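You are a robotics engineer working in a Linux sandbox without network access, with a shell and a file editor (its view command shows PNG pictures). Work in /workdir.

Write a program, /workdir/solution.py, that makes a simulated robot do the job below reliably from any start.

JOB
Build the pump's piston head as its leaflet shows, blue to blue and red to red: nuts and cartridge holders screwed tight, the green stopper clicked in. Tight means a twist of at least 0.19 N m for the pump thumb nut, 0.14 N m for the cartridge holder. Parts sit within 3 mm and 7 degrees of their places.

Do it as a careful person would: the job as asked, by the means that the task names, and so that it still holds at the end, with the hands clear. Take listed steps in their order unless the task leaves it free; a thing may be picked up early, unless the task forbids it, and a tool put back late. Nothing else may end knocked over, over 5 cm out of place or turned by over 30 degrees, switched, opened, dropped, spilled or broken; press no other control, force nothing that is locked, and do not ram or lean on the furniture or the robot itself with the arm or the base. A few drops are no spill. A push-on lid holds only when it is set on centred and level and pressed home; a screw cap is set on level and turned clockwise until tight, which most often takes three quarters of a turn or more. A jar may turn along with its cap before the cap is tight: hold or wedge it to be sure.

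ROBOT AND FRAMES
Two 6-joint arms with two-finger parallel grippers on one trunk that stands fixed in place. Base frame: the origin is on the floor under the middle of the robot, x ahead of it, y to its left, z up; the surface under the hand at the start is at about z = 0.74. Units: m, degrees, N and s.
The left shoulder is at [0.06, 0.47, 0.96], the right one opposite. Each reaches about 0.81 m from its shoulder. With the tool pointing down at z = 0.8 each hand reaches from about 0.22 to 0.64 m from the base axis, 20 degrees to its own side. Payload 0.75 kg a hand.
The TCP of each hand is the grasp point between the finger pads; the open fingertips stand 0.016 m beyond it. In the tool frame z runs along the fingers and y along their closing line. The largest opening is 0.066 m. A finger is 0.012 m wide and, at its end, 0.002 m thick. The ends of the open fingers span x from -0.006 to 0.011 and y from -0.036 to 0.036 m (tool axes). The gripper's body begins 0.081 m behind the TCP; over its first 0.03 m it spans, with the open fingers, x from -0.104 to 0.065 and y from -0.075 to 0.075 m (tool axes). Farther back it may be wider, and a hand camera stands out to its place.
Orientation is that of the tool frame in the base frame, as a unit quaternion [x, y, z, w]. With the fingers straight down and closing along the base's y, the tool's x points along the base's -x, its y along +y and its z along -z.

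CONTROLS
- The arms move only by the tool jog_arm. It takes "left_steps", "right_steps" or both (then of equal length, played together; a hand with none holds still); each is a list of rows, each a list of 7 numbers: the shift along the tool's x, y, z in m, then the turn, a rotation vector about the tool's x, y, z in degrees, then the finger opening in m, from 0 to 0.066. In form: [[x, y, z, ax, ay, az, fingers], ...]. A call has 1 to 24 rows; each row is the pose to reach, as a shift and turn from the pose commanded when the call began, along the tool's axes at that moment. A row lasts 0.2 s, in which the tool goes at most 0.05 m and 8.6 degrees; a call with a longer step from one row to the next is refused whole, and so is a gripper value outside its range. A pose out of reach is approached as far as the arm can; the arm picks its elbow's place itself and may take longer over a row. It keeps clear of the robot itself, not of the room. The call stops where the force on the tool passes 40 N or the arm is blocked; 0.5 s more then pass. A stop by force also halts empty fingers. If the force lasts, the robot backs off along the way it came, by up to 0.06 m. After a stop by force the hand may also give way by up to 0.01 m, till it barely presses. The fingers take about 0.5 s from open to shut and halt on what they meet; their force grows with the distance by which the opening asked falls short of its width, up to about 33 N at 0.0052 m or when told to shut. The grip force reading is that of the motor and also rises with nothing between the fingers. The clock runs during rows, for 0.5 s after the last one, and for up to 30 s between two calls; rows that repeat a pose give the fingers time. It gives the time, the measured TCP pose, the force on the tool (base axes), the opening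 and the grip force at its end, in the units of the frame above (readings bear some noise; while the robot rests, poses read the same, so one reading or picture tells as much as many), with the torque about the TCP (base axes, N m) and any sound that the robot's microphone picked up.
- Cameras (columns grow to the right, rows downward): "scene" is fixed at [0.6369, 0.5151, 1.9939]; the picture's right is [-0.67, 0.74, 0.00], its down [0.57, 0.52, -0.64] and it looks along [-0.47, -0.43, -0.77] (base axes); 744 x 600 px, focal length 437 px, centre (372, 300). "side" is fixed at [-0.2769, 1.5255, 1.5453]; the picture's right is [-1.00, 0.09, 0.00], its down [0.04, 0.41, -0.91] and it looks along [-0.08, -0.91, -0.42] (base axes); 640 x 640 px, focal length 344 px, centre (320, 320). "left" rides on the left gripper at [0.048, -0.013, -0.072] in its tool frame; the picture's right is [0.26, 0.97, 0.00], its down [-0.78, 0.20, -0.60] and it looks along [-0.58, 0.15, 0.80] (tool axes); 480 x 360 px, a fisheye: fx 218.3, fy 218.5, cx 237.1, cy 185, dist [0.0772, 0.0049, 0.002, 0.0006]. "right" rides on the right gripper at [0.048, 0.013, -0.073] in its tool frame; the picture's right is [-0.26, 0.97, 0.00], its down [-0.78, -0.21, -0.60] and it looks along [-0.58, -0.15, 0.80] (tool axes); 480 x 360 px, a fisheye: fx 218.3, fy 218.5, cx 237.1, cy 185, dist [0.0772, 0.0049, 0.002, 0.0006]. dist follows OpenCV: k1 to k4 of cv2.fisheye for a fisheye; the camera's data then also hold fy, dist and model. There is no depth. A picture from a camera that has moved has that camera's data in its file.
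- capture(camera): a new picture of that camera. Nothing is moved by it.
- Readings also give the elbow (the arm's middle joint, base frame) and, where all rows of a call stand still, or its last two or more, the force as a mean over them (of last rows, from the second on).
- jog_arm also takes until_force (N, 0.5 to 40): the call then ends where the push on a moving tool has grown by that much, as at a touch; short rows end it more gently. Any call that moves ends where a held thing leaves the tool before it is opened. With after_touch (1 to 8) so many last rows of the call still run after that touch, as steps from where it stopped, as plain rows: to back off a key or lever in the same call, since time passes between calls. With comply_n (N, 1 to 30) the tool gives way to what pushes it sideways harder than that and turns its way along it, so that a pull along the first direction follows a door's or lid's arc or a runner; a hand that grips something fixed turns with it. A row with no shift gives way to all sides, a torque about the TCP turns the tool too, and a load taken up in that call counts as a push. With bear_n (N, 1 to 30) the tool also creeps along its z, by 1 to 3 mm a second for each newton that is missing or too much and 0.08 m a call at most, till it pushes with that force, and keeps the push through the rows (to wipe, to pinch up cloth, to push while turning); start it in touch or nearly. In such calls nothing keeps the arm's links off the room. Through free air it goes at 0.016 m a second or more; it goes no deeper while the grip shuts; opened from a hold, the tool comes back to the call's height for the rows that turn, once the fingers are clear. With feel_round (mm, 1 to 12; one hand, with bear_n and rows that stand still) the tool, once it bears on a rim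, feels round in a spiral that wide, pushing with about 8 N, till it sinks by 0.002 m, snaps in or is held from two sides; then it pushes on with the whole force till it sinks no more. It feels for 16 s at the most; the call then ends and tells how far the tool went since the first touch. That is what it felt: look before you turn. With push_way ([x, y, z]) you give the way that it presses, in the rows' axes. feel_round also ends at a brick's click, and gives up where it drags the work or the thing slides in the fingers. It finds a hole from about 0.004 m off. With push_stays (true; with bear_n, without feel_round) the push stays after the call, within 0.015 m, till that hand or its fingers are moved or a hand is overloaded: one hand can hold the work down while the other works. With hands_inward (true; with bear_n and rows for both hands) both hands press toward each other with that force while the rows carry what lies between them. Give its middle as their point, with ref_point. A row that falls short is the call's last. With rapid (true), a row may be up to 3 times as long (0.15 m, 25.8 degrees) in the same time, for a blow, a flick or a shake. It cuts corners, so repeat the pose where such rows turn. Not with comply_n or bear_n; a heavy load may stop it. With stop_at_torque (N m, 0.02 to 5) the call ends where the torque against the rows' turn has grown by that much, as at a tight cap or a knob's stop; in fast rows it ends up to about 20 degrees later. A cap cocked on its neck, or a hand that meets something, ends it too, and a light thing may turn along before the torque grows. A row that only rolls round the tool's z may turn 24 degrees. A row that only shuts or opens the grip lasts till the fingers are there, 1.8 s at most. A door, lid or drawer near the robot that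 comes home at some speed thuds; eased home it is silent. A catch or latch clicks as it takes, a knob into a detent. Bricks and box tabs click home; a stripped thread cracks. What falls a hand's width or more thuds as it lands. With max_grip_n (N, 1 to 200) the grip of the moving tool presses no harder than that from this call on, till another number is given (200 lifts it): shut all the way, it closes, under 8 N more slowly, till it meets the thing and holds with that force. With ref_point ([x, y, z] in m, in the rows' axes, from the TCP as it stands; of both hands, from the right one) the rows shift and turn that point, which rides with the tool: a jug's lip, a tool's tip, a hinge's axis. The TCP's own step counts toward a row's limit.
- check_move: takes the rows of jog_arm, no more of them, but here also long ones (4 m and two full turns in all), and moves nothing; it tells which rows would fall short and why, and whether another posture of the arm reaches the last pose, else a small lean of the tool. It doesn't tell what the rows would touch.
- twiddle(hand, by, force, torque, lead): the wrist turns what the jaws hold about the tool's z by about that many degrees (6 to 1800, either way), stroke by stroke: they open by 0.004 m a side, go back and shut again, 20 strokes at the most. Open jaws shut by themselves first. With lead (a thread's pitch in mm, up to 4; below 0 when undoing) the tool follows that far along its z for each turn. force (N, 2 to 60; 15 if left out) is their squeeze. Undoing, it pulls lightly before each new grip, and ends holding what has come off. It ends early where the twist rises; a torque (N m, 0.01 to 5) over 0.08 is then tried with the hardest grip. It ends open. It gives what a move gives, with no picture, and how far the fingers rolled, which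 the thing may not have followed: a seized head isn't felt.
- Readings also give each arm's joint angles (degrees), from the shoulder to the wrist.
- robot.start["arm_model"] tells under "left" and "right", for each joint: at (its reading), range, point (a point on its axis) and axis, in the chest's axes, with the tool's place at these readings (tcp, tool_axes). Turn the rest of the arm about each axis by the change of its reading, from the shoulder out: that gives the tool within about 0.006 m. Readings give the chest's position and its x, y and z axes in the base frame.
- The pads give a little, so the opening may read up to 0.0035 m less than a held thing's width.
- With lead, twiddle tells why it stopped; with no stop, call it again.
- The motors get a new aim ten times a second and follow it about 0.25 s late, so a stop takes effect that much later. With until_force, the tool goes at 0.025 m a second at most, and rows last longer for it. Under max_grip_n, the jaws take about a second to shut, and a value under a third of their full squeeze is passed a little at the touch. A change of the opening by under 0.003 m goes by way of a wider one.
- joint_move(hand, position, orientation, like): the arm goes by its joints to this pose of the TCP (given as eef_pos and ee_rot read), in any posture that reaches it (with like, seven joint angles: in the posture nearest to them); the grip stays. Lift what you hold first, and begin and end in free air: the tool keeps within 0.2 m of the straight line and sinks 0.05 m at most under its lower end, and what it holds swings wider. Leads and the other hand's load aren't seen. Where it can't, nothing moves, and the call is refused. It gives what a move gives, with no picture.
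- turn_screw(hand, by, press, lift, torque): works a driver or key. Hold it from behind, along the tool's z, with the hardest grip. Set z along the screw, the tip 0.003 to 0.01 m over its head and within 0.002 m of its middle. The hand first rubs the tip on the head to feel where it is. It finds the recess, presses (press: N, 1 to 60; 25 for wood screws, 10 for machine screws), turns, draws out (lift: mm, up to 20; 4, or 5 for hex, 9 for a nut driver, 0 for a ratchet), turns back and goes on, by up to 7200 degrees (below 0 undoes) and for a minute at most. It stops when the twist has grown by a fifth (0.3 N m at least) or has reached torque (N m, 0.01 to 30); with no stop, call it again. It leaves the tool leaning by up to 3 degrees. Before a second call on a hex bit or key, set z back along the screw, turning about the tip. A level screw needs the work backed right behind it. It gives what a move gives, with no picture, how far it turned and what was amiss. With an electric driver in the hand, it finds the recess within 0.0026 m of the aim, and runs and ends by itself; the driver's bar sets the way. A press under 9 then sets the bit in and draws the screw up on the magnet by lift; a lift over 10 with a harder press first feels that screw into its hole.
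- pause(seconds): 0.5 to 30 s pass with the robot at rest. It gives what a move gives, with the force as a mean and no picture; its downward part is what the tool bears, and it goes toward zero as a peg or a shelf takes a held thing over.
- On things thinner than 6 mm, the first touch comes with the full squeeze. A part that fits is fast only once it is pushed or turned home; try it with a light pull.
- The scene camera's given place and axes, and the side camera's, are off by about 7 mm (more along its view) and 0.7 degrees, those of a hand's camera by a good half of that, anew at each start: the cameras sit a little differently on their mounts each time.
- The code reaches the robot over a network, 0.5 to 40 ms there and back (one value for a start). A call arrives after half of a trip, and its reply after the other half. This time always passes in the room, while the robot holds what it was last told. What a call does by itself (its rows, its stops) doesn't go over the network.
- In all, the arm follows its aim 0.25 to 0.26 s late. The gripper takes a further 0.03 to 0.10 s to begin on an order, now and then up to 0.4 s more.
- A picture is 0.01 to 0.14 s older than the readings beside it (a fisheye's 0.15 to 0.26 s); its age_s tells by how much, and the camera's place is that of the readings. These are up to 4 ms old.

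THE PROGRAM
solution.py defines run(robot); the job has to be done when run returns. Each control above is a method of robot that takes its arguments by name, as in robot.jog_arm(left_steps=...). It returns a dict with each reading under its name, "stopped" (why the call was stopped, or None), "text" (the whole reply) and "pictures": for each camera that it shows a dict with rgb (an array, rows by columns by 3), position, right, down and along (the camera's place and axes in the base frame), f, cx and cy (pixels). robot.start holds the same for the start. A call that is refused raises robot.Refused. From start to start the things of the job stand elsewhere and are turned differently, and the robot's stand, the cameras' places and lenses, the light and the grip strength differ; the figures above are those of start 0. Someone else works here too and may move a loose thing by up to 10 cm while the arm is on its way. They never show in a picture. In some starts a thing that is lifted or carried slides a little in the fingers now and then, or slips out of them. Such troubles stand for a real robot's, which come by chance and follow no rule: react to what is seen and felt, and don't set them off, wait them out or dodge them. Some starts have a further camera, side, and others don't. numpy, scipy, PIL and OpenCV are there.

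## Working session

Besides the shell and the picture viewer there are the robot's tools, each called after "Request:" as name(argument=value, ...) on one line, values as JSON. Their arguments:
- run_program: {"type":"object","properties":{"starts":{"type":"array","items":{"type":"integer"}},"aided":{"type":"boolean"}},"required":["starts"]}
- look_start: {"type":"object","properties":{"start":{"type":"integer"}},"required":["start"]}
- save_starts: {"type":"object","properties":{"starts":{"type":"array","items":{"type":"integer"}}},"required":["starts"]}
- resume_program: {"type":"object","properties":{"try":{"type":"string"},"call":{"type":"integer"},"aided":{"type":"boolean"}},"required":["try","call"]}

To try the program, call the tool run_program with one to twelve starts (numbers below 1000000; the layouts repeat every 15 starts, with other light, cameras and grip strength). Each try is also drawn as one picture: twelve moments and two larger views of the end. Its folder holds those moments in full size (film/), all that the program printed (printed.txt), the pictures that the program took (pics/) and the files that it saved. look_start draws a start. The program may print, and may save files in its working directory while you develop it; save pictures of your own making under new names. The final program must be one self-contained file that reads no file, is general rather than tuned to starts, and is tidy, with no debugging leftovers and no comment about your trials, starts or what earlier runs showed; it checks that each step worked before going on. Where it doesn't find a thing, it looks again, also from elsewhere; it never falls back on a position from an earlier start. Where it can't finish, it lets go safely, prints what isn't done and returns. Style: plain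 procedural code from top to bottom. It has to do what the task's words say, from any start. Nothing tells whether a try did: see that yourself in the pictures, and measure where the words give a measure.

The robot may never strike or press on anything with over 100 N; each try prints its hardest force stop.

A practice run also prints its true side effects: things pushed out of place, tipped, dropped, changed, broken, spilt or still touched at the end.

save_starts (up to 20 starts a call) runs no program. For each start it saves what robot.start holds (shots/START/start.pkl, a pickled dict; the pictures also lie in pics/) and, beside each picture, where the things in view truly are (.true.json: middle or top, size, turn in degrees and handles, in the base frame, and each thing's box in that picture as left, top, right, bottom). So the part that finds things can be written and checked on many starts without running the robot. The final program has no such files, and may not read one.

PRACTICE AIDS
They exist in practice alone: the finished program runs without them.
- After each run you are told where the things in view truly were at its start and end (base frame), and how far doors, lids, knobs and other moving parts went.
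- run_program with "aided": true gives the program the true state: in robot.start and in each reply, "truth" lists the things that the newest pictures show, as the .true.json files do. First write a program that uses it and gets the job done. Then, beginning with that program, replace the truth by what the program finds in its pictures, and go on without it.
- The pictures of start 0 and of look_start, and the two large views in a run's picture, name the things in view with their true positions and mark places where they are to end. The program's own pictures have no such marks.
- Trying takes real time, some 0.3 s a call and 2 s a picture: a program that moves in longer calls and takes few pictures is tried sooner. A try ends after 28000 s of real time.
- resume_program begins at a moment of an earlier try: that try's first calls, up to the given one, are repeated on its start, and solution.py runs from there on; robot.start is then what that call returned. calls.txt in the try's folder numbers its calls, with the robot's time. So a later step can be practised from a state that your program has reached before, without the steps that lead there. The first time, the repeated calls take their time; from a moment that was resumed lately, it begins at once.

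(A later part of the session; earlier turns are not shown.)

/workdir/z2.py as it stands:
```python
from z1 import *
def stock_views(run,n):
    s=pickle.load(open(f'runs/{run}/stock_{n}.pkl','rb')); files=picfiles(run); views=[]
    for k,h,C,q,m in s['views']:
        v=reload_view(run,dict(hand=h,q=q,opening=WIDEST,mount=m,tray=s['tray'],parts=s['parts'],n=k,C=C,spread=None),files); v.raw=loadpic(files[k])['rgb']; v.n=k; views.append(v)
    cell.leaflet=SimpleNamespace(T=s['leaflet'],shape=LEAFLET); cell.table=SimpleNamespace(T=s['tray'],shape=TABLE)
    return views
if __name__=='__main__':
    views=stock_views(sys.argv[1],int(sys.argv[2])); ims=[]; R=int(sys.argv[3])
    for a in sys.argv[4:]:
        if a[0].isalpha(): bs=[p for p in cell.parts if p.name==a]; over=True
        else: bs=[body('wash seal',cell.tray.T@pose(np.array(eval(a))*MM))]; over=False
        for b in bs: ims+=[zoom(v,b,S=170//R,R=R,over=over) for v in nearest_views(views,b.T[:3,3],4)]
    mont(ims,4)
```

```bash
cd /workdir; cat src/80_handling.py src/90_job.py
```

```text
# ---------------------------------------------------------------- handling parts

# Sideways offsets with which a part feels for its guide.
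FEELING = [np.zeros(3)] * 2 + [radius * MM * rot_z(2.4 * i)[:, 0] for i, radius in enumerate(np.linspace(0.8, 2.2, 8))]


def see_part(arm, part, covariance, reaches=(8, 3, 3)):
    """Looks at a part that is not held and fits it anew. Raises Trouble if it isn't there."""
    view = look(arm)
    doubt = covariance + spread_at(view.spread, part.T[:3, 3] - view.C[:3, 3])
    seen = fit_part([view], part.name, part.T, doubt, [cell.tray] + without(cell.parts, part), reaches)
    if seen.quality < 0.22:
        raise Trouble(f"the {part.name} is not where it was expected")
    part.T = seen.T


def check_grip(arm):
    """Raises Trouble unless the fingers are shut on their part."""
    if not -5 * MM < arm.opening - arm.width < 2.5 * MM:
        raise Trouble(f"the {arm.hand} hand doesn't hold the {arm.load.name}")


def see_hold(arm):
    """Looks how the held part sits in the fingers. It counts as slid only if that fits the picture much better."""
    check_grip(arm)
    part, view = arm.load, look(arm)
    tool = view.C @ inverse(arm.mount)
    prior, fits = tool @ arm.hold, []
    for doubt, reaches, belief in ((arm.hold_spread, (4, 3, 3), 1), (spread((2.5, 0.7, 2.5), (1.5, 5, 1)), (10, 3, 3), 0.9),
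                                   (spread((5, 0.7, 5), (2, 12, 1)), (20, 8, 3, 3), 0.8)):
        doubt = spread_at(respread(tool[:3, :3], doubt), prior[:3, 3] - carried(tool, TIP))
        fit = fit_part([view], part.name, prior, doubt, [cell.tray] + without(cell.parts, part), reaches)
        fits.append((belief * np.sqrt(fit.quality * fit.match), fit))
    seen = max(fits, key=lambda each: each[0])[1]
    part.T, arm.hold, arm.hold_spread = seen.T, inverse(tool) @ seen.T, spread((0.5, 0.3, 0.5), (0.7, 1.2, 0.4))
    return step_between(prior, seen.T)


def reach_down(arm, goal):
    """Lowers the open fingers round a part."""
    glide(arm, shifted(goal, 6 * MM * UP), 0.012)
    settle(arm, pose(TIP), shifted(goal, 0.7 * MM * UP) @ pose(TIP), 0.8 * MM)


def take(plan):
    """Goes to a part, looks at it closely and grips it."""
    arm, part = plan.arm, plan.part
    park(cell.arms[OTHER[arm.hand]])
    arm.asked = min(plan.width + 0.024, WIDEST)
    travel(arm, shifted(part.T @ plan.grip, 0.035 * UP))
    level = tilt(part.T) < 3 * DEG
    see_part(arm, part, respread(part.T[:3, :3], spread((2.5, 2.5, 0.3 if level else 2),
                                                        (*[0.3 if level else 3] * 2, 2 if part.kind.long else 0.01))))
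    arm.asked = min(plan.width + 0.014, WIDEST)
    reach_down(arm, part.T @ plan.grip)
    set_grip(arm, 0)
    arm.load, arm.width, arm.hold = part, plan.width, inverse(tool_pose(arm)) @ part.T
    arm.hold[1, 3] -= carried(arm.hold @ plan.grip, TIP)[1]
    arm.hold_spread = spread((1.2, 0.7, 1), (1.5, 2, 1))
    check_grip(arm)


def lift(arm, height=0.035):
    follow(arm, joint_line(arm, arm.q, raised(arm, arm.q, height / 3))
           + joint_line(arm, raised(arm, arm.q, height / 3), raised(arm, arm.q, height)), free=False)


def held_height(arm, target):
    return (tool_pose(arm) @ arm.hold - target)[2, 3]


def line_up(arm, target, rise):
    """Brings the held part to just over a place that is higher than target by rise. Gives that place."""
    for _ in range(3):
        entry = shifted(best_heading(arm, target, rise + 0.02), rise * UP)
        travel(arm, shifted(entry, 0.02 * UP) @ inverse(arm.hold))
        if length(see_hold(arm)[3:]) < 4 * DEG:
            break
    glide(arm, shifted(entry, 8 * MM * UP) @ inverse(arm.hold), 0.006)
    see_hold(arm)
    settle(arm, arm.hold, shifted(entry, 3 * MM * UP), 0.5 * MM)
    return entry


def work_in(arm, entry, depth):
    """Lowers the held part along its guide with a light push, feeling round where it is held up.

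    Gives how far below entry it got.
    """
    offsets, free = list(FEELING), False
    reached = -held_height(arm, entry)
    while offsets and reached < depth - 1.5 * MM:
        if free and reached > 3.5 * MM:
            sink(arm, min(depth - reached + 3 * MM, 6 * MM + reached / 3))
        else:
            steer(arm, arm.hold, shifted(entry, offsets[0]), press=5 * MM)
        check_grip(arm)
        before, reached = reached, -held_height(arm, entry)
        free = reached > before + 1.2 * MM
        offsets = offsets[not free:]
    return reached


def let_go(arm):
    """Opens the fingers without any push left in the arm, and lifts them off."""
    relax(arm)
    set_grip(arm, arm.width + 0.009)
    if arm.load:
        arm.load.T, arm.load = tool_pose(arm) @ arm.hold, None
    lift(arm, 0.04)


def put_down(arm, place):
    """Sets the held part down on the tray."""
    part = arm.load
    place = line_up(arm, place, 0)
    for _ in range(3):
        steer(arm, arm.hold, place, press=2 * MM)
        if held_height(arm, place) < 0.8 * MM:
            break
    let_go(arm)
    part.T = place
    see_part(arm, part, spread((2.5, 2.5, 0.3), (0.3, 0.3, 3)))


def see_seated(arm, part, seat):
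    """Looks how high a part that was let go on its guide stands over its seat."""
    view, kind = look(arm), part.kind
    top = max((part.T - seat)[2, 3], 0)
    heights = np.unique(np.r_[np.arange(0, top + 4 * MM, 4 * MM), kind.release if kind.lead else 0])
    fits = [fit_part([view], part.name, shifted(seat, height * UP), spread((0.3, 0.3, 1.5), 0.4 if kind.long else 1),
                     [cell.tray] + without(cell.parts, part), (4, 3, 3)) for height in heights]
    seen = max(fits, key=lambda fit: fit.quality * fit.match)
    if seen.quality < 0.2:
        raise Trouble(f"the {part.name} is not on its guide")
    part.T, part.fitted = seen.T, True
    return (seen.T - seat)[2, 3]


def click_in(arm):
    """Presses the stopper harder and harder until it is heard to click."""
    for push in (5, 9, 14, 20):
        if any("snap" in sound or "click" in sound for sound in cell.sounds):
            return
        sink(arm, push * MM)
    raise Trouble("the stopper did not click")


def set_in(plan, seat):
    """Fits the held part. Where it finds no way in, it is lifted, looked at and lined up again."""
    arm, part, kind = plan.arm, plan.part, plan.part.kind
    depth = kind.entry - kind.release
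    cell.sounds = []
    for _ in range(3):
        entry = line_up(arm, plan.target, depth)
        reached = work_in(arm, entry, depth)
        if reached > max(depth - 6 * MM, 4 * MM):
            break
        lift(arm, max(reached, 0) + 0.02)
        see_hold(arm)
    else:
        raise Trouble(f"the {part.name} does not go in")
    if part.name == "stopper":
        click_in(arm)
    let_go(arm)
    return see_seated(arm, part, seat)


def stroke(plan, centre, height, width):
    """Opens the fingers, swings them back, shuts them and turns clockwise. Tells whether the twist stopped them."""
    arm = plan.arm
    azimuths = np.linspace(plan.azimuths[0], plan.azimuths[-1], 2 + len(plan.azimuths) // 2)
    arc = [shifted(grip_pose(azimuth, plan.lean, height), centre) for azimuth in azimuths]
    arm.way = np.zeros(6)
    rest = arm.q - joint_lag(arm, arm.q, arm.way)
    back = leading_aims(arm, arm.q, [motor_angles(arm, T) for T in arc[-2::-1]])
    send(arm, [rest] * 2 + back + back[-1:] * 2, [width + 0.012] * (len(back) + 3) + [width - 0.01], rapid=True)
    check_grip(arm)
    forth = leading_aims(arm, arm.q, [motor_angles(arm, shifted(T, -MM * UP)) for T in arc[1:]])
    try:
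        send(arm, forth + forth[-1:], rapid=True, stop_at_torque=TIGHT)
    except Trouble:
        if "torque" not in str(cell.reply["stopped"]):
            raise
        return True
    return False


TIGHT = 0.22


def screw_down(part, seat):
    """Turns a part that sits on its thread, stroke by stroke, until it is down on its seat and tight."""
    plan = plan_strokes(part, seat)
    arm, kind, (height, width) = plan.arm, part.kind, part.kind.grips[0]
    advance = kind.lead * (plan.azimuths[0] - plan.azimuths[-1]) / (2 * np.pi)
    park(cell.arms[OTHER[arm.hand]])
    middle = shifted(grip_pose(plan.azimuths.mean(), plan.lean, height), seat[:3, 3])
    tight = False
    for _ in range(5):
        arm.asked, arm.width = width + 0.016, width
        travel(arm, shifted(middle, 0.04 * UP))
        gap = see_seated(arm, part, seat)
        if tight and gap < 1.5 * MM:
            return
        reach_down(arm, shifted(middle, max(gap, 0) * UP))
        follow(arm, [motor_angles(arm, shifted(grip_pose(azimuth, plan.lean, height + max(gap, 0)), seat[:3, 3]))
                     for azimuth in plan.azimuths[len(plan.azimuths) // 2:]], free=False)
        arm.load, arm.hold = part, inverse(tool_pose(arm)) @ part.T
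        for count in range(int((max(gap, 0) + 1.2 * MM) / advance)):
            tight = stroke(plan, seat[:3, 3], height + MM + max(gap - count * advance, 0), width)
            if tight:
                break
        arm.load = None
        set_grip(arm, width + 0.012)
        if not arm.aim_known:
            guess_aim(arm)
        lift(arm, 0.03)
    raise Trouble(f"the {part.name} does not get tight")

# ---------------------------------------------------------------- the job

def wake(robot):
    """Sets up what is known before anything has been seen."""
    cell.robot, cell.parts, cell.sounds = robot, [], []
    cell.arms = {hand: SimpleNamespace(hand=hand, shoulder=np.array([0.06, 0.47 * SIDE[hand], 0.96]), fixes=[],
                                       lags=np.zeros((2, 6)), mount=drawn_mount(hand), asked=WIDEST, load=None,
                                       parked=False) for hand in HANDS}
    cell.tray, cell.table = SimpleNamespace(T=np.eye(4), shape=TRAY), SimpleNamespace(T=np.eye(4), shape=TABLE)
    for kind in KINDS.values():
        kind.table = grip_table(kind)
    take_readings(robot.start)


def free_hands():
    """Puts down whatever a hand still holds and takes both hands clear."""
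    for arm in cell.arms.values():
        part = arm.load
        if part and not part.fitted and -5 * MM < arm.opening - arm.width < 2.5 * MM:
            over_block = length(within(cell.tray.T, (tool_pose(arm) @ arm.hold)[:3, 3])[:2]) < 0.07
            lift(arm, 0.02 + over_block * part.kind.entry)
            for place in sorted(resting_places(part), key=lambda T: length(T[:3, 3] - arm.shoulder)):
                try:
                    best_heading(arm, place, 0.02)
                except Trouble:
                    continue
                put_down(arm, place)
                break
        elif not arm.parked:
            arm.load = None
            set_grip(arm, arm.opening + 0.01)
            lift(arm)
        park(arm)


def fetch_and_set(name, seat):
    """Takes a loose part of this kind a step nearer to its seat. Gives it once it sits on its guide."""
    kind = KINDS[name]
    seats = [seat, seat @ pose(axes=rot_z(np.pi))] if name == "wash housing" else [seat]
    plans = [plan_carry(part, [shifted(T, kind.release * UP) for T in seats])
             for part in cell.parts if part.name == name and not part.fitted]
    if not plans:
        raise Trouble(f"no loose {name} is to be seen")
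    plan = min(plans, key=lambda each: each.cost)
    if np.isinf(plan.cost):
        raise Trouble(f"no hand can get the {name} to its place")
    take(plan)
    lift(plan.arm)
    if not plan.direct:
        put_down(plan.arm, plan.target)
        return None
    set_in(plan, shifted(plan.target, -kind.release * UP))
    return plan.part


def fit(name, y):
    """Fits one part at this y on the block, starting afresh from a new survey after any trouble."""
    seat, part = cell.tray.T @ pose((0, y, KINDS[name].seat_z)), None
    trouble = None
    for _ in range(6):
        try:
            if trouble:
                free_hands()
                survey()
                trouble = None
            part = part or fetch_and_set(name, seat)
            if part and part.kind.lead:
                screw_down(part, seat)
            if part:
                return
        except (Trouble, cell.robot.Refused) as error:
            trouble = error
            print(f"Trying again, as {trouble}.")
    raise Trouble(trouble or f"the {name} does not get to its place")


def run(robot):
    steps = [(name, y) for name, kind in KINDS.items() for y in kind.seats]
    wake(robot)
    try:
        meet_tray()
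        survey(first=True)
        while steps:
            fit(*steps[0])
            steps.pop(0)
        print("The piston head is built.")
    except (Trouble, robot.Refused) as trouble:
        print(f"Gave up, as {trouble}. Not done: {', '.join(name for name, _ in steps)}.")
    free_hands()
```

```bash
cd /workdir; cat dev.py hooks.py; cat off.py data.py; cat build.py; cat sn.py; ls
```

```text
import pickle, time, json, traceback
np.set_printoptions(precision=2, suppress=True, linewidth=200)
LOG = []
def log(*a):
    s = '%6.1f ' % cell.reply['time_s'] + ' '.join(('%.2f' % x if isinstance(x, (float, np.floating)) else str(x)) for x in a)
    LOG.append(s); open('log.txt', 'a').write(s + '\n')
def mmdeg(s): return np.r_[s[:3] / MM, s[3:] / DEG]
def intray(T): return mmdeg(step_between(np.eye(4), inverse(cell.tray.T) @ T))
def ptray(T): return np.r_[within(cell.tray.T, T[:3, 3]) / MM, T[:2, 2] / DEG]
NV = [0]
def snap(v, name, bodies=None):
    im = cv2.resize(v.image.astype('u1')[..., ::-1].copy(), None, fx=2, fy=2, interpolation=cv2.INTER_CUBIC)
    bodies = [cell.tray] + cell.parts if bodies is None else bodies
    if bodies:
        for q in project(v, visible_edges(v, bodies, [], 2)[0]): im[int(round(q[1] * 2 + .5)), int(round(q[0] * 2 + .5))] = (255, 0, 255)
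    NV[0] += 1
    cv2.imwrite('v%03d_%s.jpg' % (NV[0], name.replace(' ', '_')), im[::-1, ::-1], [cv2.IMWRITE_JPEG_QUALITY, 93])
def err(arm): return mmdeg(pose_error(arm, arm.q)[0])
import re as _re
class Spy:
    def __init__(s, robot, n=0): s.r = robot; s.n = n; s.start = robot.start; s.Refused = robot.Refused; s.seen = set()
    def __getattr__(s, name):
        def f(**k):
            s.n += 1; r = getattr(s.r, name)(**k)
            for line in r['text'].split('\n'):
                key = _re.sub(r'[-\d.]+', '#', line)
                if name != 'capture' and not _re.match(r'(left_|right_|time_s|chest|left joints|right joints)', line) and (key not in s.seen or _re.search('short|sound|heard|stop|click|thud|slid|left the', line)):
                    s.seen.add(key); log('   TEXT', s.n, name, line[:400])
            return r
        return f
def save_state():
    d = dict(vars(cell)); d.pop('robot'); d.pop('reply'); pickle.dump(d, open('state_%d.pkl' % cell.robot.n, 'wb')); log('STATE', cell.robot.n)
def load_state(robot, run, n):
    vars(cell).update(pickle.load(open(f'/workdir/runs/{run}/state_{n}.pkl', 'rb'))); cell.robot = Spy(robot, n); take_readings(robot.start)
    for k in KINDS.values(): k.table = grip_table(k)
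    for p in cell.parts: p.kind = KINDS[p.name]; p.shape = p.kind.shape
    cell.tray.shape = TRAY; cell.table.shape = TABLE
# dev-only hooks
def wrap(name):
    def deco(f):
        old = globals()[name]; globals()[name] = lambda *a, **k: f(old, *a, **k)
    return deco
LAST = SimpleNamespace(view=None, fits=[])
def keep(tag, part):
    v = LAST.view; snap(v, tag + '_' + part.name.split()[-1])
    with open('views.pkl', 'ab') as f:
        pickle.dump(dict(tag=tag, nv=NV[0], n=v.n, hand=v.arm.hand, C=v.C, q=v.q, opening=v.arm.opening, mount=v.arm.mount, name=part.name, T=part.T, prior=LAST.prior, tray=cell.tray.T, spread=v.spread, C0=v.C0, spread0=v.spread0,
                         parts=[(p.name, p.T, p.fitted) for p in without(cell.parts, part)]), f)
    return 'v%d cam %.2f/%d' % (NV[0], v.match, v.support) + ' fits ' + ' '.join('%.2f/%.2f' % (f.match, f.quality) for f in LAST.fits)
@wrap('locate')
def _(old, v):
    v.C0, v.spread0 = v.C, v.spread; old(v)
    if not v.located: log('   unlocated', v.match, v.support)
@wrap('look')
def _(old, arm):
    v = LAST.view = old(arm); v.n = cell.robot.n; LAST.fits = []; return v
@wrap('fit_part')
def _(old, views, name, prior, *a):
    f = old(views, name, prior, *a)
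    if not LAST.fits: LAST.prior = prior
    LAST.fits.append(f); return f
@wrap('take_stock')
def _(old, views, lying):
    m = old(views, lying); log('STOCK missing', m, '; '.join('%s %.2f %s' % (p.name, p.score, ptray(p.T).round().astype(int)) for p in cell.parts if not p.fitted))
    pickle.dump(dict(tray=cell.tray.T, leaflet=cell.leaflet.T, views=[(v.n, v.arm.hand, v.C, v.q, v.arm.mount) for v in views], parts=[(p.name, p.T, p.fitted) for p in cell.parts]), open('stock_%d.pkl' % cell.robot.n, 'wb')); return m
@wrap('see_part')
def _(old, arm, part, *a):
    T = part.T
    try: return old(arm, part, *a)
    finally: log('  see', keep('see', part), 'moved', mmdeg(step_between(T, part.T)))
@wrap('see_hold')
def _(old, arm):
    s = old(arm); log('  hold', keep('hold', arm.load), 'moved', mmdeg(s), 'camjump', mmdeg(step_between(LAST.view.C0 @ inverse(arm.mount) @ arm.hold, arm.load.T))[:3], 'at', ptray(arm.load.T)); return s
@wrap('see_seated')
def _(old, arm, part, seat):
    try: return old(arm, part, seat)
    finally: log('  SEATED', part.name, keep('seat', part), mmdeg(step_between(seat, part.T)))
def st(arm, tag, frame=None, goal=None):
    r = cell.reply; T = tool_pose(arm); tq = np.array(r[arm.hand + '_ft_torque'])
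    F = T @ (frame if frame is not None else arm.hold if arm.load else pose(TIP))
    log('   ' + tag, ptray(F) if goal is None else mmdeg(step_between(goal, F)), 'F', np.array(r[arm.hand + '_contact_force']), 'w %.1f' % (arm.opening / MM))
@wrap('steer')
def _(old, arm, frame, goal, press=0.):
    old(arm, frame, goal, press); st(arm, 'press' if press else 'steer', frame, None if press else goal)
@wrap('sink')
def _(old, arm, depth, *a):
    old(arm, depth, *a); st(arm, 'sink %.0f' % (depth / MM))
@wrap('glide')
def _(old, arm, goal, *a):
    old(arm, goal, *a); st(arm, 'glide', pose(TIP), goal @ pose(TIP))
@wrap('take')
def _(old, plan):
    G = plan.part.T @ plan.grip
    log('TAKE', plan.part.name, plan.arm.hand, 'cost', plan.cost, 'direct', plan.direct, 'from', ptray(plan.part.T), 'lean %.0f' % (np.arctan2(-plan.grip[2, 0], -plan.grip[2, 2]) / DEG), 'q', (posture(plan.arm, G) / DEG).round(), 'to', ptray(plan.target)[:2].round())
    try: old(plan)
    finally: st(plan.arm, 'gripped %.0f N' % cell.reply[plan.arm.hand + '_grasp_force'], pose(TIP), plan.part.T @ plan.grip @ pose(TIP))
@wrap('work_in')
def _(old, arm, entry, depth):
    n = cell.robot.n; r = old(arm, entry, depth); log('  WORKED', arm.load.name, 'calls', cell.robot.n - n, 'reached', r / MM, 'of', depth / MM, 'q', (arm.q / DEG).round()); return r
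@wrap('plan_strokes')
def _(old, part, seat):
    p = old(part, seat); log('STROKES', p.arm.hand, p.lean / DEG, p.azimuths[[0, -1]] / DEG); return p
@wrap('stroke')
def _(old, plan, *a):
    r = old(plan, *a); arm = plan.arm; T = tool_pose(arm); tq = np.array(cell.reply[arm.hand + '_ft_torque'])
    log('   stroke', r, ptray(T @ pose(TIP))[:3], 'az %.0f' % (heading(-T[:3, 0]) / DEG), 'tq', tq, 'roll', tq @ T[:3, 2], 'lag', (arm.q - arm.aim) / DEG, 'w %.1f' % (arm.opening / MM)); return r
@wrap('fit')
def _(old, name, y):
    cell.step = (name, y); save_state(); log('FIT', name, y); return old(name, y)
@wrap('wake')
def _(old, robot): old(Spy(robot))
_print = print
def print(*a): log('PRINT', *a); _print(*a)
RESUME = None
@wrap('run')
def _(old, robot):
    global wake, meet_tray, survey, fit
    t0 = time.time()
    try:
        if RESUME:
            load_state(robot, *RESUME); s0, f0, step = survey, fit, cell.step; order = [(n, y) for n, k in KINDS.items() for y in k.seats]
            wake = lambda r: None; meet_tray = lambda: None; survey = lambda first=False: None if first else s0()
            fit = lambda n, y: f0(n, y) if order.index(step) <= order.index((n, y)) < order.index(step) + STEPS else None
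        old(robot)
    except Exception: log(traceback.format_exc()); _print('CRASH', traceback.format_exc()[-300:])
    log('END real', time.time() - t0, 'cpu', time.process_time())
STEPS = 99
# offline helpers: loads src + dev
import glob,pickle,json,os,sys,time
exec('\n'.join(open(f).read() for f in sorted(glob.glob('/workdir/src/*.py'))),globals())
exec(open('/workdir/dev.py').read(),globals())
from mont import mont
def fresh():
    cell.arms = {h: SimpleNamespace(hand=h, shoulder=np.array([.06, .47 * SIDE[h], .96]), fixes=[], lags=np.zeros((2, 6)), asked=WIDEST, load=None, mount=drawn_mount(h)) for h in HANDS}
    cell.tray = SimpleNamespace(T=np.eye(4), shape=TRAY); cell.parts=[]
def rview(r):
    a=cell.arms[r[0]]; a.q=r[1]; a.opening=r[2]; return hand_view(a,r[3])
def recs(n): return pickle.load(open(sorted(glob.glob(f'/workdir/runs/*_start{n}/rec.pkl'))[-1],'rb'))
BASES={0:(505,0),1:(505,0),4:(505,0),7:(505,0),8:(505,0),12:(505,0),2:(555,100),3:(555,50),14:(555,50),5:(555,0),10:(555,0),6:(605,-100),9:(505,-50),11:(505,100),13:(555,-50)}
NAMES = {'pump piston': 'piston', 'pump thumb nut': 'thumb nut', 'inlet check cartridge': 'inlet cartridge', 'outlet check cartridge': 'outlet cartridge', 'purge stopper': 'stopper'}
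EXTRA={0:('stopper',.587,-.084,.746),1:('thumb nut',.559,.149,.746),3:('stopper',.46,-.203,.746),6:('stopper',.508,-.5,.74),13:('stopper',.399,-.032,.746)}
def truth(n):
    th=json.load(open(f'/workdir/shots/{n%15}/pics/000_scene.true.json'))['things']; out=[]
    B=cell.tray.T@inverse(pose((*np.array(BASES[n%15])/1000,.746)))
    if n%15 in EXTRA: e=EXTRA[n%15]; th.append(dict(name=e[0],centre=e[1:],foot_top_z=[e[3]],yaw=0,tilt=0))
    for t in th:
        m=NAMES.get(t['name'],t['name'])
        out.append(SimpleNamespace(name=m,kind=KINDS[m],shape=KINDS[m].shape,fitted=False,tilt=t['tilt'],T=B@pose([*t['centre'][:2],t['foot_top_z'][0]],rot_z((t['yaw']+90)*DEG*bool(KINDS[m].long)))))
    return out
def surveyed(n,redo=False):
    f=f'/tmp/sv{n}.pkl'; R=recs(n); fresh(); views=[]
    if os.path.exists(f) and not redo:
        cell.tray.T,m,Cs=pickle.load(open(f,'rb'))
        for h in HANDS: cell.arms[h].mount=m[h]
        for r,C in zip(R[4:],Cs): v=rview(r); v.C=C; v.located=True; balance(v); views.append(v)
        return views
    fit_mount(cell.arms['left'],[R[0][3],R[1][3]]); fit_mount(cell.arms['right'],[R[2][3],R[3][3]])
    cell.tray.T=find_tray([rview(r) for r in R[:4]])
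    for r in R[4:]:
        v=rview(r); locate(v); balance(v); views.append(v)
    pickle.dump((cell.tray.T,{h:cell.arms[h].mount for h in HANDS},[v.C for v in views]),open(f,'wb')); return views
def stream(run):
    out=[]
    with open(f'/workdir/runs/{run}/views.pkl','rb') as f:
        while True:
            try: out.append(pickle.load(f))
            except EOFError: return out
def body(name,T,fitted=False): return SimpleNamespace(name=name,kind=KINDS[name],shape=KINDS[name].shape,T=T,fitted=fitted)
def picfiles(run):
    calls=[l.split() for l in open(f'/workdir/runs/{run}/calls.txt')]
    caps=[int(c[0]) for c in calls if len(c)>3 and c[3]=='capture']
    fs=sorted(f for f in glob.glob(f'/workdir/runs/{run}/pics/*.png') if not os.path.basename(f).startswith('000_'))
    return dict(zip(caps[::-1],fs[::-1]))
def loadpic(f):
    p=json.load(open(f[:-3]+'json')); p['rgb']=cv2.imread(f)[...,::-1]; return p
def reload_view(run,d,files=None):
    fresh(); a=cell.arms[d['hand']]; a.q,a.opening,a.mount=d['q'],d['opening'],d['mount']; cell.tray.T=d['tray']
    cell.parts=[body(*p) for p in d['parts']]
    v=hand_view(a,loadpic((files or picfiles(run))[d['n']])); v.C,v.spread=d['C'],d['spread']; balance(v); return v
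# labelled surveys
from z2 import *
EXTRA.update({2:('stopper',.534,-.05,.746),4:None,7:('stopper',.421,-.236,.746),10:('stopper',.528,-.188,.746),12:('stopper',.404,-.251,.746),14:('stopper',.363,-.194,.746),9:('stopper',.276,-.189,.74)}); EXTRA.pop(4)
SETS=[0,1,3,4,5,6,7,11]+[('014_start15',42),('014_start23',42),('014_start24',42)]+[(f'015_start{n}',42) for n in (17,21,22,25,27,28,29,38)]
def load_set(s):
    if isinstance(s,int):
        views=surveyed(s); n=s; cell.table=SimpleNamespace(T=cell.tray.T,shape=TABLE)
        for v,r in zip(views,recs(s)[4:]): v.raw=r[3]['rgb']
        f=f'/tmp/leaf{s}.pkl'
        if not os.path.exists(f): pickle.dump(find_leaflet(views).T,open(f,'wb'))
        cell.leaflet=SimpleNamespace(T=pickle.load(open(f,'rb')),shape=LEAFLET)
    else: views=stock_views(*s); n=int(s[0].split('start')[1])
    f=f'/workdir/labels/{n}.pkl'; os.makedirs('/workdir/labels',exist_ok=True)
    if not os.path.exists(f):
        if isinstance(s,int): take_stock(views,False)
        found=cell.parts; out=[]
        tr=truth(n)
        for t in tr:
            c=[p for p in found if p.name==t.name and length(carried(p.T,p.kind.height/2*UP)[:2]-t.T[:2,3])<4*MM]
            out.append(c[0] if c else fit_part(nearest_views(views,t.T[:3,3]),t.name,t.T,spread((2,2,.3),(.2,.2,2)),[cell.tray]))
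        if not any(t.name=='stopper' for t in tr): out+=[p for p in found if p.name=='stopper']
        print('labelled',n,len(out)); pickle.dump([(p.name,p.T) for p in out],open(f,'wb'))
    cell.parts=[body(*p) for p in pickle.load(open(f,'rb'))]
    return n,views
import sys,glob
s='\n'.join(open(f).read().rstrip('\n')+'\n' for f in sorted(glob.glob('/workdir/src/*.py')))
for f in sys.argv[1:]: s+='\n\n'+open(f).read()
compile(s,'solution.py','exec'); open('/workdir/solution.py','w').write(s); print(len(s.splitlines()),'lines')
import sys,glob,cv2,os
from mont import mont
run=glob.glob(f'runs/{sys.argv[1]}')[0]; cols=int(sys.argv[2]); sc=float(sys.argv[3]); crop=sys.argv[4]=='c'
fs=sorted(glob.glob(run+'/v*.jpg')); ims=[]
for n in sys.argv[5:]:
    if n[0].isdigit():
        a,b=(n.split('-')+[n])[:2]; sel=[f for f in fs if int(a)<=int(os.path.basename(f)[1:4])<=int(b)]
    else: sel=[f for f in fs if n in os.path.basename(f)]
    for f in sel:
        a=cv2.imread(f)
        if crop: a=a[220:660,240:720]
        a=cv2.resize(a,None,fx=sc,fy=sc,interpolation=cv2.INTER_AREA if sc<1 else cv2.INTER_CUBIC); cv2.putText(a,os.path.basename(f)[1:-4],(4,16),0,.5,(0,255,255),1); ims.append(a)
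mont(ims,cols)
base1.py
build.py
c1.py
c2.py
c3.py
c4.py
cams.pkl
cheat.py
data.py
dev.py
dims.json
e1.py
e2.py
e3.py
e4.py
fake.py
hooks.py
id1.py
id2.py
id3.py
id4.py
kin0.py
labels
lay.py
m0.py
m1.py
m2.py
m3.py
m4.py
mont.py
off.py
pics
runs
s1.py
shots
sn.py
solution.py
src
start0
t1.py
t2.py
t3.py
t4.py
t5.py
t6.py
t7.py
v
z1.py
z2.py
z3.py
```

```bash
cd /workdir; cat c1.py t7.py e4.py z1.py; ls runs | tail -30; ls runs/014_start15 | head -20
```

```text
from off import *
for run in sys.argv[1:]:
    files=picfiles(run)
    for d in stream(run):
        if d['tag']=='hold' or KINDS[d['name']].long: continue
        v=reload_view(run,d,files); k=KINDS[d['name']]
        T=d['T']; loc=within(cell.tray.T,T[:3,3])
        z0=k.seat_z if d['tag']=='seat' else (0 if on_tray(loc[:2]) else -6*MM)
        f=fit_part([v],d['name'],T,spread(6,(.3,.3,.01)),[cell.tray]+cell.parts,(4,3,3,3))
        ray=f.T[:3,3]-v.C[:3,3]; dz=within(cell.tray.T,f.T[:3,3])[2]-z0
        sc=np.sqrt(np.diag(spread_at(v.spread,ray))[2])
        print(run,d['nv'],d['tag'],'%-16s'%d['name'],'m %.2f'%f.match,'dist %.0f'%(length(ray)/MM),'dz %.2f'%(dz/MM),'ratio %.1f%%'%(100*dz/ray[2]),'sd %.2f cam %.2f'%(np.sqrt(f.spread[2,2])/MM,sc/MM))
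from z2 import *
import z2
for run in sys.argv[1:]:
    run=os.path.basename(run); n=int(run.split('start')[1]); k=min(int(f.split('_')[-1][:-4]) for f in glob.glob(f'runs/{run}/state_*.pkl')) if glob.glob(f'runs/{run}/state_*.pkl') else max(int(f.split('_')[-1][:-4]) for f in glob.glob(f'runs/{run}/stock_*.pkl'))
    s=pickle.load(open(f'runs/{run}/stock_{k}.pkl','rb')); fresh(); cell.tray.T=s['tray']; tr=truth(n); out=[]
    for name,T,_ in s['parts']:
        d=min([length(carried(T,KINDS[name].height/2*UP)[:2]-t.T[:2,3]) for t in tr if t.name==name],default=.099)/MM
        if d>2 or tilt(T)>2*DEG: out.append('%s d%.0f %s t%.0f'%(name,d,ptray(T)[:3].round(),tilt(T)/DEG))
    print(run,k,len(s['parts']),out)
def run(robot):
    load_state(robot, '014_start15', 415)
    part = [p for p in cell.parts if p.name == 'thumb nut' and p.fitted][0]; seat = cell.tray.T @ pose((0, .063, .114))
    plan = plan_strokes(part, seat); arm = plan.arm; height, width = part.kind.grips[0]
    G = lambda az: shifted(grip_pose(az, plan.lean, height + MM), seat[:3, 3])
    az = plan.azimuths.mean(); reach_down(arm, G(az)); arm.width = width
    def rep(tag):
        T = tool_pose(arm); tq = np.array(cell.reply['left_ft_torque']); F = np.array(cell.reply['left_contact_force'])
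        th = [t for t in robot.capture(camera='left')['truth'] if 'nut' in t['name'] and t['centre'][2] > .8]
        if tag == 'first': log(th)
        log(tag, 'nut', [t['yaw'] for t in th], 'az %.1f' % (heading(-T[:3, 0]) / DEG), 'aim %.1f' % (heading(-chain(arm, arm.aim)[0][:3, 0]) / DEG), 'tz %.2f' % tq[2], 'axis %.2f' % (tq + np.cross(T[:3, 3] - seat[:3, 3], F))[2], 'roll %.2f' % (tq @ T[:3, 2]), 'w %.1f' % (arm.opening / MM), cell.reply['left_grasp_force'])
    def turn(d):
        T = chain(arm, arm.aim)[0]; send(arm, [posture(arm, swung(T, carried(T, TIP), -d * DEG))]); rep('turn')
    rep('first')
    set_grip(arm, 0); rep('shut')
    for d in [-3] * 5 + [-5] * 5 + [-15, 15] + [5] * 9 + [-30, -30]: turn(d)
    for k in range(2):
        set_grip(arm, .04); glide(arm, G(plan.azimuths[-1]))
        stroke(plan, seat[:3, 3], height + MM, width); rep('stroke')
        set_grip(arm, .04); rep('open'); lift(arm); travel(arm, shifted(G(az), .03 * UP)); reach_down(arm, G(az))
        if k == 0: set_grip(arm, 0); turn(-20); turn(-20)
from off import *
def zoom(v,b,S=8,R=30,over=True):
    c=project(v,carried(b.T,b.kind.height/2*UP)).round().astype(int); x0,y0=c-R
    im=cv2.copyMakeBorder(v.raw,60,60,60,60,0)[y0+60:y0+60+2*R,x0+60:x0+60+2*R]
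    im=cv2.resize((255*(im[...,::-1]/255.)**.6).astype('u1'),None,fx=S,fy=S,interpolation=cv2.INTER_CUBIC)
    if over:
      for q in project(v,visible_edges(v,[b],[],1.5)[0]):
        p=((q-(x0,y0)+.5)*S-.5).round().astype(int); cv2.circle(im,tuple(map(int,p)),1,(255,0,255),-1)
    return im[::-1,::-1].copy()
if __name__=='__main__':
    ims=[]
    for a in sys.argv[3:]:
        run,ns=a.split(':'); files=picfiles(run); S={d['nv']:d for d in stream(run)}
        for n in ns.split(','):
            d=S[int(n)]; v=reload_view(run,d,files); v.raw=loadpic(files[d['n']])['rgb']; R=int(sys.argv[1])
            ims.append(zoom(v,body(d['name'],d['T']),S=190//R,R=R))
    mont(ims,int(sys.argv[2]))
011_start0
012_start0
012_start1
012_start2
012_start3
012_start4
012_start5
012_start6
012_start7
013_start10
013_start11
013_start12
013_start13
013_start14
013_start2
013_start8
013_start9
014_start15
014_start23
014_start24
015_start17
015_start21
015_start22
015_start25
015_start27
015_start28
015_start29
015_start38
016_start15
017_start15
calls.txt
film
film.png
log.txt
pics
printed.txt
solution.py
state_131.pkl
state_159.pkl
state_182.pkl
state_244.pkl
state_268.pkl
state_293.pkl
state_323.pkl
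state_344.pkl
state_415.pkl
state_42.pkl
state_482.pkl
state_64.pkl
state_86.pkl
```

```bash
cd /workdir; cut -c1-190 runs/014_start15/log.txt | sed -n '1,75p'; cat z2.py c3.py c4.py
```

```text
  43.3 STOCK missing [] pump head 0.72 [  35 -224    0    0    0]; wash housing 0.73 [ 35 225   0  -1   0]; stopper 0.56 [ 81 -84   0   0   0]; inlet cartridge 0.46 [-163 -277    0    0    0
  43.3 STATE 42
  43.3 FIT piston 0.03
  43.3 TAKE piston left cost 1.01 direct True from [-65.21 249.97  -0.08   0.01   0.01] lean 20 q [-26.  22. 115. -18.  26.  39.] to [-0. 25.]
  60.4   see v1 cam 0.83/232 fits 0.71/0.69 moved [ 0.19 -0.31  0.4   0.18  0.32  0.02]
  62.0    glide [-0.68  0.5  -1.13  0.22  0.02  0.2 ] F [1.  0.1 4. ] w 22.1
  63.1    steer [-2.13  1.08 -2.54  0.52  0.53  0.02] F [-4.9  2.5  2.7] w 22.1
  64.0    steer [ 0.09 -0.08 -2.61  0.21 -0.04  0.09] F [-2.7  2.6  3.2] w 22.1
  65.4    gripped 24 N [ 0.23  0.16 -2.15  0.41 -0.1   0.22] F [-5.6  3.3  4.4] w 6.8
  70.4   hold v2 cam 0.72/303 fits 0.76/0.74 0.77/0.75 0.76/0.74 moved [ 0.25  0.06  0.29  0.24 -0.34  0.07] camjump [-0.38 -0.89  0.42] at [-0.71 24.16 68.29 -0.01 -0.37]
  71.8    glide [-0.44  0.93 -2.45  0.41  0.04 -0.05] F [-0.3 -0.5  2.2] w 6.8
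  71.8   hold v3 cam 0.71/305 fits 0.74/0.72 0.75/0.73 0.75/0.73 moved [-0.12  0.11  0.18  0.12  0.09 -0.02] camjump [-0.04 -0.35  0.95] at [-0.63 26.03 56.08  0.07 -0.41]
  72.8    steer [-1.66  0.38 -2.18  0.36  0.52 -0.03] F [-6.1  4.1  1. ] w 6.8
  73.7    steer [ 0.91 -0.14 -3.29  0.32 -0.    0.04] F [-2.7  2.8  1.9] w 6.8
  74.7    steer [-0.05  0.43 -3.72  0.48  0.24  0.05] F [-14.6  12.5  -0.3] w 6.8
  75.6    press [ 0.02 25.09 44.76  0.31 -0.55] F [-2.6  3.3  1.7] w 6.8
  76.7    sink 8 [-0.13 25.2  36.25  0.45 -0.72] F [ 1.5 -1.   3. ] w 7.0
  78.0    sink 10 [ 0.75 24.12 27.95  0.31 -0.54] F [ 5.3 -5.1  9.7] w 7.0
  78.0   WORKED piston calls 3 reached 21.45 of 21.40 q [-41.  56.  44. -13.  66.  47.]
  81.4   SEATED piston v4 cam 0.75/347 fits 0.75/0.70 0.74/0.70 [-0.02  0.09 -0.51  0.45  0.23  0.  ]
  81.4 STATE 64
  81.4 FIT piston -0.03
  81.4 TAKE piston left cost 1.27 direct True from [-64.99 299.91   0.1   -0.01   0.04] lean 25 q [-14.  21. 118. -40.  33.  89.] to [  0. -25.]
  85.4   see v5 cam 0.81/317 fits 0.77/0.74 moved [-0.01  0.01  0.05 -0.04  0.11  0.  ]
  87.0    glide [ 0.94  0.1   0.23 -0.   -0.01  0.26] F [ 2.  -1.9  4.6] w 21.8
  87.9    steer [-0.63  0.47 -1.14  0.21  0.6   0.25] F [-4.6  1.1  2.5] w 21.8
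  89.2    gripped 24 N [ 0.24 -0.18 -0.3   0.02  0.25  0.08] F [-2.3  1.4  3.8] w 6.8
  94.6   hold v6 cam 0.82/446 fits 0.77/0.70 0.78/0.72 0.79/0.73 moved [-0.28  0.29  0.79 -0.28 -0.52  0.06] camjump [ 0.31  0.65 -0.53] at [ -0.81 -23.17  68.55  -0.38   0.11]
  96.0    glide [ 0.32 -1.73  0.07 -0.19  0.08  0.04] F [-14.7  16.8  -0.7] w 6.8
  96.0   hold v7 cam 0.83/428 fits 0.77/0.71 0.78/0.72 0.78/0.72 moved [-0.37  0.08  0.47 -0.18  0.53 -0.16] camjump [ 0.02  0.14 -0.23] at [ -0.1  -26.67  57.7    0.66   0.32]
  97.1    steer [ 1.06 -1.01  1.37 -0.11  0.54  0.06] F [-2.5  2.4  1.9] w 6.8
  98.0    steer [ 0.94  0.41 -0.95  0.29  0.57 -0.06] F [1.8 0.2 1. ] w 6.8
  98.9    steer [-1.8   0.89 -2.16  0.46  1.22 -0.12] F [-8.3  9.9  2. ] w 6.8
  99.8    steer [-0.58 -0.45 -2.45  0.17  0.96 -0.11] F [ 0.9 -0.5  2.3] w 6.8
 100.8    steer [-0.49 -0.33 -2.65  0.18  0.96 -0.09] F [-4.6  3.9  0.9] w 6.8
 101.7    press [ -0.75 -24.12  44.25   1.01  -0.62] F [-12.3  12.9  -0.3] w 6.8
 102.8    sink 8 [ -0.87 -24.21  35.92   0.87  -0.46] F [-4.5  3.   1.4] w 6.8
 104.1    sink 10 [ -0.45 -24.45  29.16   0.75  -0.33] F [-1.2  1.4  7.2] w 6.8
 104.1   WORKED piston calls 3 reached 20.24 of 21.40 q [-48.  58.  42.   1.  56.   1.]
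 107.3   SEATED piston v8 cam 0.85/448 fits 0.73/0.68 0.71/0.69 [-0.28  0.2  -0.19  0.28  0.4   0.  ]
 107.3 STATE 86
 107.3 FIT guide bush 0.03
 107.3 TAKE guide bush left cost 1.78 direct True from [-243.22   45.24   -6.13    0.02    0.01] lean 20 q [-58.  35. 102. -30.  33.  76.] to [-0. 25.]
 111.7   see v9 cam 0.73/100 fits 0.73/0.66 moved [-1.8  -0.18  0.13 -0.32  0.22 -0.01]
 113.2    glide [ 0.16 -0.48  0.28 -0.03 -0.19 -0.24] F [-0.1 -0.3  3.7] w 37.7
 114.2    steer [-0.7   1.23 -0.68  0.48  0.12 -0.11] F [-2.9  4.7  4.3] w 37.7
 115.2    steer [ 0.51 -1.43 -0.48 -0.21 -0.19 -0.11] F [-1.   2.   2.5] w 37.7
 116.1    steer [ 0.14  0.53 -1.26  0.32 -0.08 -0.2 ] F [-4.   4.7  2. ] w 37.7
 117.4    gripped 24 N [ 0.34  1.08 -0.85  0.54 -0.14 -0.27] F [-4.3  5.7  3. ] w 22.9
 121.5   hold v10 cam 0.72/287 fits 0.83/0.79 0.83/0.80 0.84/0.81 moved [ 0.92 -1.18 -1.49 -1.34 -1.11  0.13] camjump [ 0.08  0.39 -0.1 ] at [  1.04  24.82 113.42  -1.01   1.03]
 122.9    glide [ 0.72  1.24  0.08  0.16 -0.16 -0.04] F [-13.2  12.1  -0.9] w 22.9
 122.9   hold v11 cam 0.71/293 fits 0.83/0.81 0.84/0.82 0.84/0.82 moved [ 0.14 -0.27 -0.3  -0.18 -0.04 -0.  ] camjump [-0.18 -0.4  -0.22] at [  0.69  25.58 103.56  -0.15   0.12]
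 123.9    steer [-0.52  0.17 -0.84 -0.17  0.31  0.12] F [-11.7  11.2  -0.5] w 22.9
 124.9    steer [ 0.56  0.91 -1.36  0.1  -0.01 -0.02] F [-4.2  3.6  0.8] w 22.9
 125.9    steer [ 0.28 -0.76 -2.41 -0.3   0.08 -0.02] F [-5.1  4.   0.1] w 22.9
 126.8    steer [ 0.36 -0.54 -2.71 -0.27  0.1  -0.01] F [ 4.  -3.9  2.3] w 22.9
 127.7    steer [ 0.11  1.75 -5.29  0.49  0.14 -0.09] F [-6.   6.5 -0.1] w 22.9
 128.7    press [-0.41 25.14 93.04  0.35 -0.06] F [-5.6  5.5  2.8] w 22.9
 129.7    press [ 0.2  24.33 93.    0.19  0.15] F [-1.9  1.   4.7] w 22.9
 130.6    press [ 1.28 24.66 92.94 -0.03  0.02] F [-3.2  2.3  7.6] w 22.9
 131.5    press [ 0.94 24.65 92.95  0.    0.01] F [-2.8  2.2  5.9] w 22.9
 132.4    press [-0.08 23.99 92.96  0.27  0.17] F [-4.6  4.6  4.5] w 22.9
 133.3    press [-0.48 26.65 92.98  0.39 -0.57] F [-12.3  12.7   3.5] w 22.9
 134.3    press [-0.77 25.01 93.19  0.72 -0.18] F [-13.1  13.    2. ] w 22.9
 135.2    press [ 1.08 23.82 93.14  0.26  0.03] F [-12.7  12.3   3. ] w 22.9
 136.1    press [ 0.3  25.5  92.69  0.41 -0.48] F [-4.5  4.1  7.1] w 22.9
 137.0    press [-0.22 24.   92.61  0.78 -0.07] F [-13.8  12.8   2.1] w 22.9
 137.0   WORKED guide bush calls 10 reached 3.39 of 18.00 q [-43.  53.  44.  -8.  67.  29.]
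 138.2   hold v12 cam 0.70/289 fits 0.85/0.83 0.85/0.83 0.86/0.83 moved [ 0.13 -0.19  0.16 -1.83 -0.86  0.09] camjump [-0.28 -0.2  -0.91] at [ -0.5   23.4  116.27   0.02   1.85]
 139.5   hold v13 cam 0.72/290 fits 0.88/0.85 0.88/0.85 0.88/0.85 moved [ 0.02  0.04  0.03 -0.02 -0.21  0.04] camjump [ 0.05 -0.03  0.08] at [  0.55  25.8  116.93  -0.52  -0.05]
 141.1    glide [-0.85  0.47  0.48 -0.06 -0.16  0.02] F [ 2.2 -4.2  3.5] w 22.9
 141.1   hold v14 cam 0.74/310 fits 0.87/0.85 0.87/0.84 0.87/0.84 moved [ 0.02 -0.08 -0.05 -0.14 -0.02 -0.01] camjump [-0.09 -0.11 -0.08] at [ -0.9   25.27 104.35  -0.28   0.34]
 142.1    steer [-0.05  1.27 -1.34  0.18 -0.2   0.01] F [-6.1  6.   2. ] w 22.9
 143.1    steer [ 0.64 -1.07 -2.36 -0.45 -0.35  0.05] F [ 5.1 -5.   3.1] w 22.9
 144.0    steer [-0.29  1.4  -5.68  0.15 -0.16  0.02] F [ 4.7 -3.5  2.8] w 22.9
from z1 import *
def stock_views(run,n):
    s=pickle.load(open(f'runs/{run}/stock_{n}.pkl','rb')); files=picfiles(run); views=[]
    for k,h,C,q,m in s['views']:
        v=reload_view(run,dict(hand=h,q=q,opening=WIDEST,mount=m,tray=s['tray'],parts=s['parts'],n=k,C=C,spread=None),files); v.raw=loadpic(files[k])['rgb']; v.n=k; views.append(v)
    cell.leaflet=SimpleNamespace(T=s['leaflet'],shape=LEAFLET); cell.table=SimpleNamespace(T=s['tray'],shape=TABLE)
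    return views
if __name__=='__main__':
    views=stock_views(sys.argv[1],int(sys.argv[2])); ims=[]; R=int(sys.argv[3])
    for a in sys.argv[4:]:
        if a[0].isalpha(): bs=[p for p in cell.parts if p.name==a]; over=True
        else: bs=[body('wash seal',cell.tray.T@pose(np.array(eval(a))*MM))]; over=False
        for b in bs: ims+=[zoom(v,b,S=170//R,R=R,over=over) for v in nearest_views(views,b.T[:3,3],4)]
    mont(ims,4)
# shape calibration
from data import *
def chamf(R,H,c,cb,r,hz): return turned([(R-cb,0),(R,cb),(R,H-c),(R-c,H)],[(R,cb),(R,H-c),(R-c,H),(r,H-hz)])
M={'guide bush':(lambda R,c,cb,r:chamf(R,12,c,cb,r,.3),[12,.8,.8,4.4]),
 'wash seal':(lambda R,c,cb,r:chamf(R,9,c,cb,r,.3),[10,.8,.8,4.4]),
 'piston seal':(lambda R,c,cb,r:chamf(R,9,c,cb,r,.3),[10,.8,.8,4.4]),
 'thumb nut':(lambda R,H,n,r:turned([(8,0),(8,n),(R,n),(R,H)],[(R,n),(R,H),(r,H)]),[12.7,17,4,3]),
 'cartridge holder':(lambda R,H,Rb,zb,r:turned([(Rb,0),(Rb,19),(R,19),(R,H)],[(Rb,zb),(R,H),(r,H)]),[12.7,38,12.5,.3,2]),
 'inlet cartridge':(lambda R,zb,z,r,H:turned([(R,0),(R,z),(r,z),(r,H)],[(R,zb),(R,z),(r,H)]),[5.9,.5,28,3.4,32]),
 'stopper':(lambda r0,z0,r1,z1,R,H,zb:turned([(r0,0),(r0,z0),(r1,z0),(r1,z1),(R,z1),(R,H)],[(r0,zb),(r1,z0),(R,z1),(R,H)]),[2.9,8,5,38,7.5,59.5,.5]),
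 'piston':(lambda R,z,r,rt,H,zb:turned([(R,0),(R,z),(r,z),(r,66),(rt,H)],[(R,zb),(R,z),(rt,H)]),[7.85,25.5,3.95,3.2,67.5,.5]),}
M['outlet cartridge']=M['inlet cartridge']
import copy
def small(v):
    return SimpleNamespace(**{k:getattr(v,k) for k in ('C','focal','dist','centre','grain','image','clear')})
def collect(names,runs,sets):
    I={k:[] for k in names}
    for s in sets:
        n,views=load_set(s); views=[small(v) for v in views]
        for p in cell.parts:
            if p.name in I: I[p.name].append(('far',nearest_views(views,p.T[:3,3],4),p.T,spread((1,1,.2),.1 if tilt(p.T)<2*DEG else 2),[cell.tray]))
    for run in runs:
        files=picfiles(run); last=None
        for d in stream(run):
            if d['name'] in I and (d['tag'],d['name'])!=last:
                v=reload_view(run,d,files); T=d['T']; k=KINDS[d['name']]; loc=within(cell.tray.T,T[:3,3])
                if d['tag']!='hold':
                    z0=k.seat_z if d['tag']=='seat' else (0 if on_tray(loc[:2]) else -6*MM); ray=T[:3,3]-v.C[:3,3]
                    if abs(z0-loc[2])>2*MM or spread_at(v.spread,ray)[2,2]>(.4*MM)**2 or tilt(T)>3*DEG: continue
                    T=shifted(T,ray/ray[2]*(z0-loc[2]))
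                I[d['name']].append((d['tag'],[small(v)],T,spread(4,1.5) if d['tag']=='hold' else spread((1,1,.2),.1),[cell.tray]+[p for p in cell.parts if length((p.T-T)[:3,3])<.1]))
            last=(d['tag'],d['name'])
    return I
def score(form,inst):
    f=[fit_body(vs,form,T,cov,bl,(3,3) if tag=='hold' else (3,)) for tag,vs,T,cov,bl in inst]
    return np.mean([b.match for b in f])
if __name__=='__main__':
    names=[k for k in M if any(a in k for a in sys.argv[1].split(','))]
    I=collect(names,[os.path.basename(r) for r in sys.argv[3:]],SETS[-int(sys.argv[2]):] if int(sys.argv[2]) else [])
    for k in names:
        F,x0=M[k]
        for grp in (('far',),('see','seat','hold')):
            inst=[i for i in I[k] if i[0] in grp]; x=np.array(x0,float)
            if not inst: continue
            for h in (.4,.3,.25):
                for i in range(len(x)):
                    s=[score(F(*(x+d*h*np.eye(len(x))[i])),inst) for d in (-1,0,1)]
                    c=2*s[1]-s[0]-s[2]; x[i]+=h*(np.clip((s[2]-s[0])/2/c,-1.5,1.5) if c>0 else 1.5*np.sign(s[2]-s[0]))
            print(k,grp,len(inst),'old %.3f new %.3f'%(score(KINDS[k].shape,inst),score(F(*x),inst)),x,flush=True)
from c3 import *
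def ratios(form,inst,tl=1.5):
    out=[]
    for tag,vs,T,cov,bl in inst:
        if tag in('see','seat'):
            f=fit_body(vs,form,T,spread(6,(tl,tl,.01)),bl,(4,3,3,3)); C=vs[0].C[:3,3]
            r=unit(T[:3,3]-C); h=unit(r*(1,1,0))
            if f.match>.45: out.append((100*((f.T[2,3]-C[2])/(T[2,3]-C[2])-1),f.T[:3,2]@h/DEG,f.match))
    o=np.array(out); return 'n %d ratio %.2f±%.2f tilt %.2f±%.2f match %.2f'%(len(o),o[:,0].mean(),o[:,0].std(),o[:,1].mean(),o[:,1].std(),o[:,2].mean())
if __name__=='__main__':
  I=collect(['guide bush','wash seal','piston seal'],[os.path.basename(r) for r in sys.argv[1:]],[])
  for k,(R,H) in (('guide bush',(12,12)),('wash seal',(10,9)),('piston seal',(10,9))):
    print(k,'old',ratios(KINDS[k].shape,I[k]))
    for c in (.7,1.0):
        prof=[(R-c,0),(R,c),(R,H-c),(R-c,H)]; pr=[(R,c),(R,H-c)]
        for nm,form in (('A',turned(pr,[(R,c),(R,H-c),(R-c,H),(4.3,H-.3)])),('A0',turned(pr,[(R,c),(R,H-c),(R-c,H)])),('B',turned(pr,[(R,c),(R-c/2,H-c/2),(4.3,H-.3)])),('B2',turned(pr,[(R-c/2,c/2),(R-c/2,H-c/2),(4.3,H-.7)])),('C',turned(pr,[(R,c),(R,H-c),(4.2,H-c)])),('D',turned(pr,[(R,c),(R-c,H),(4.2,H-c)]))):
            print('  ',c,nm,ratios(form,I[k]))
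```

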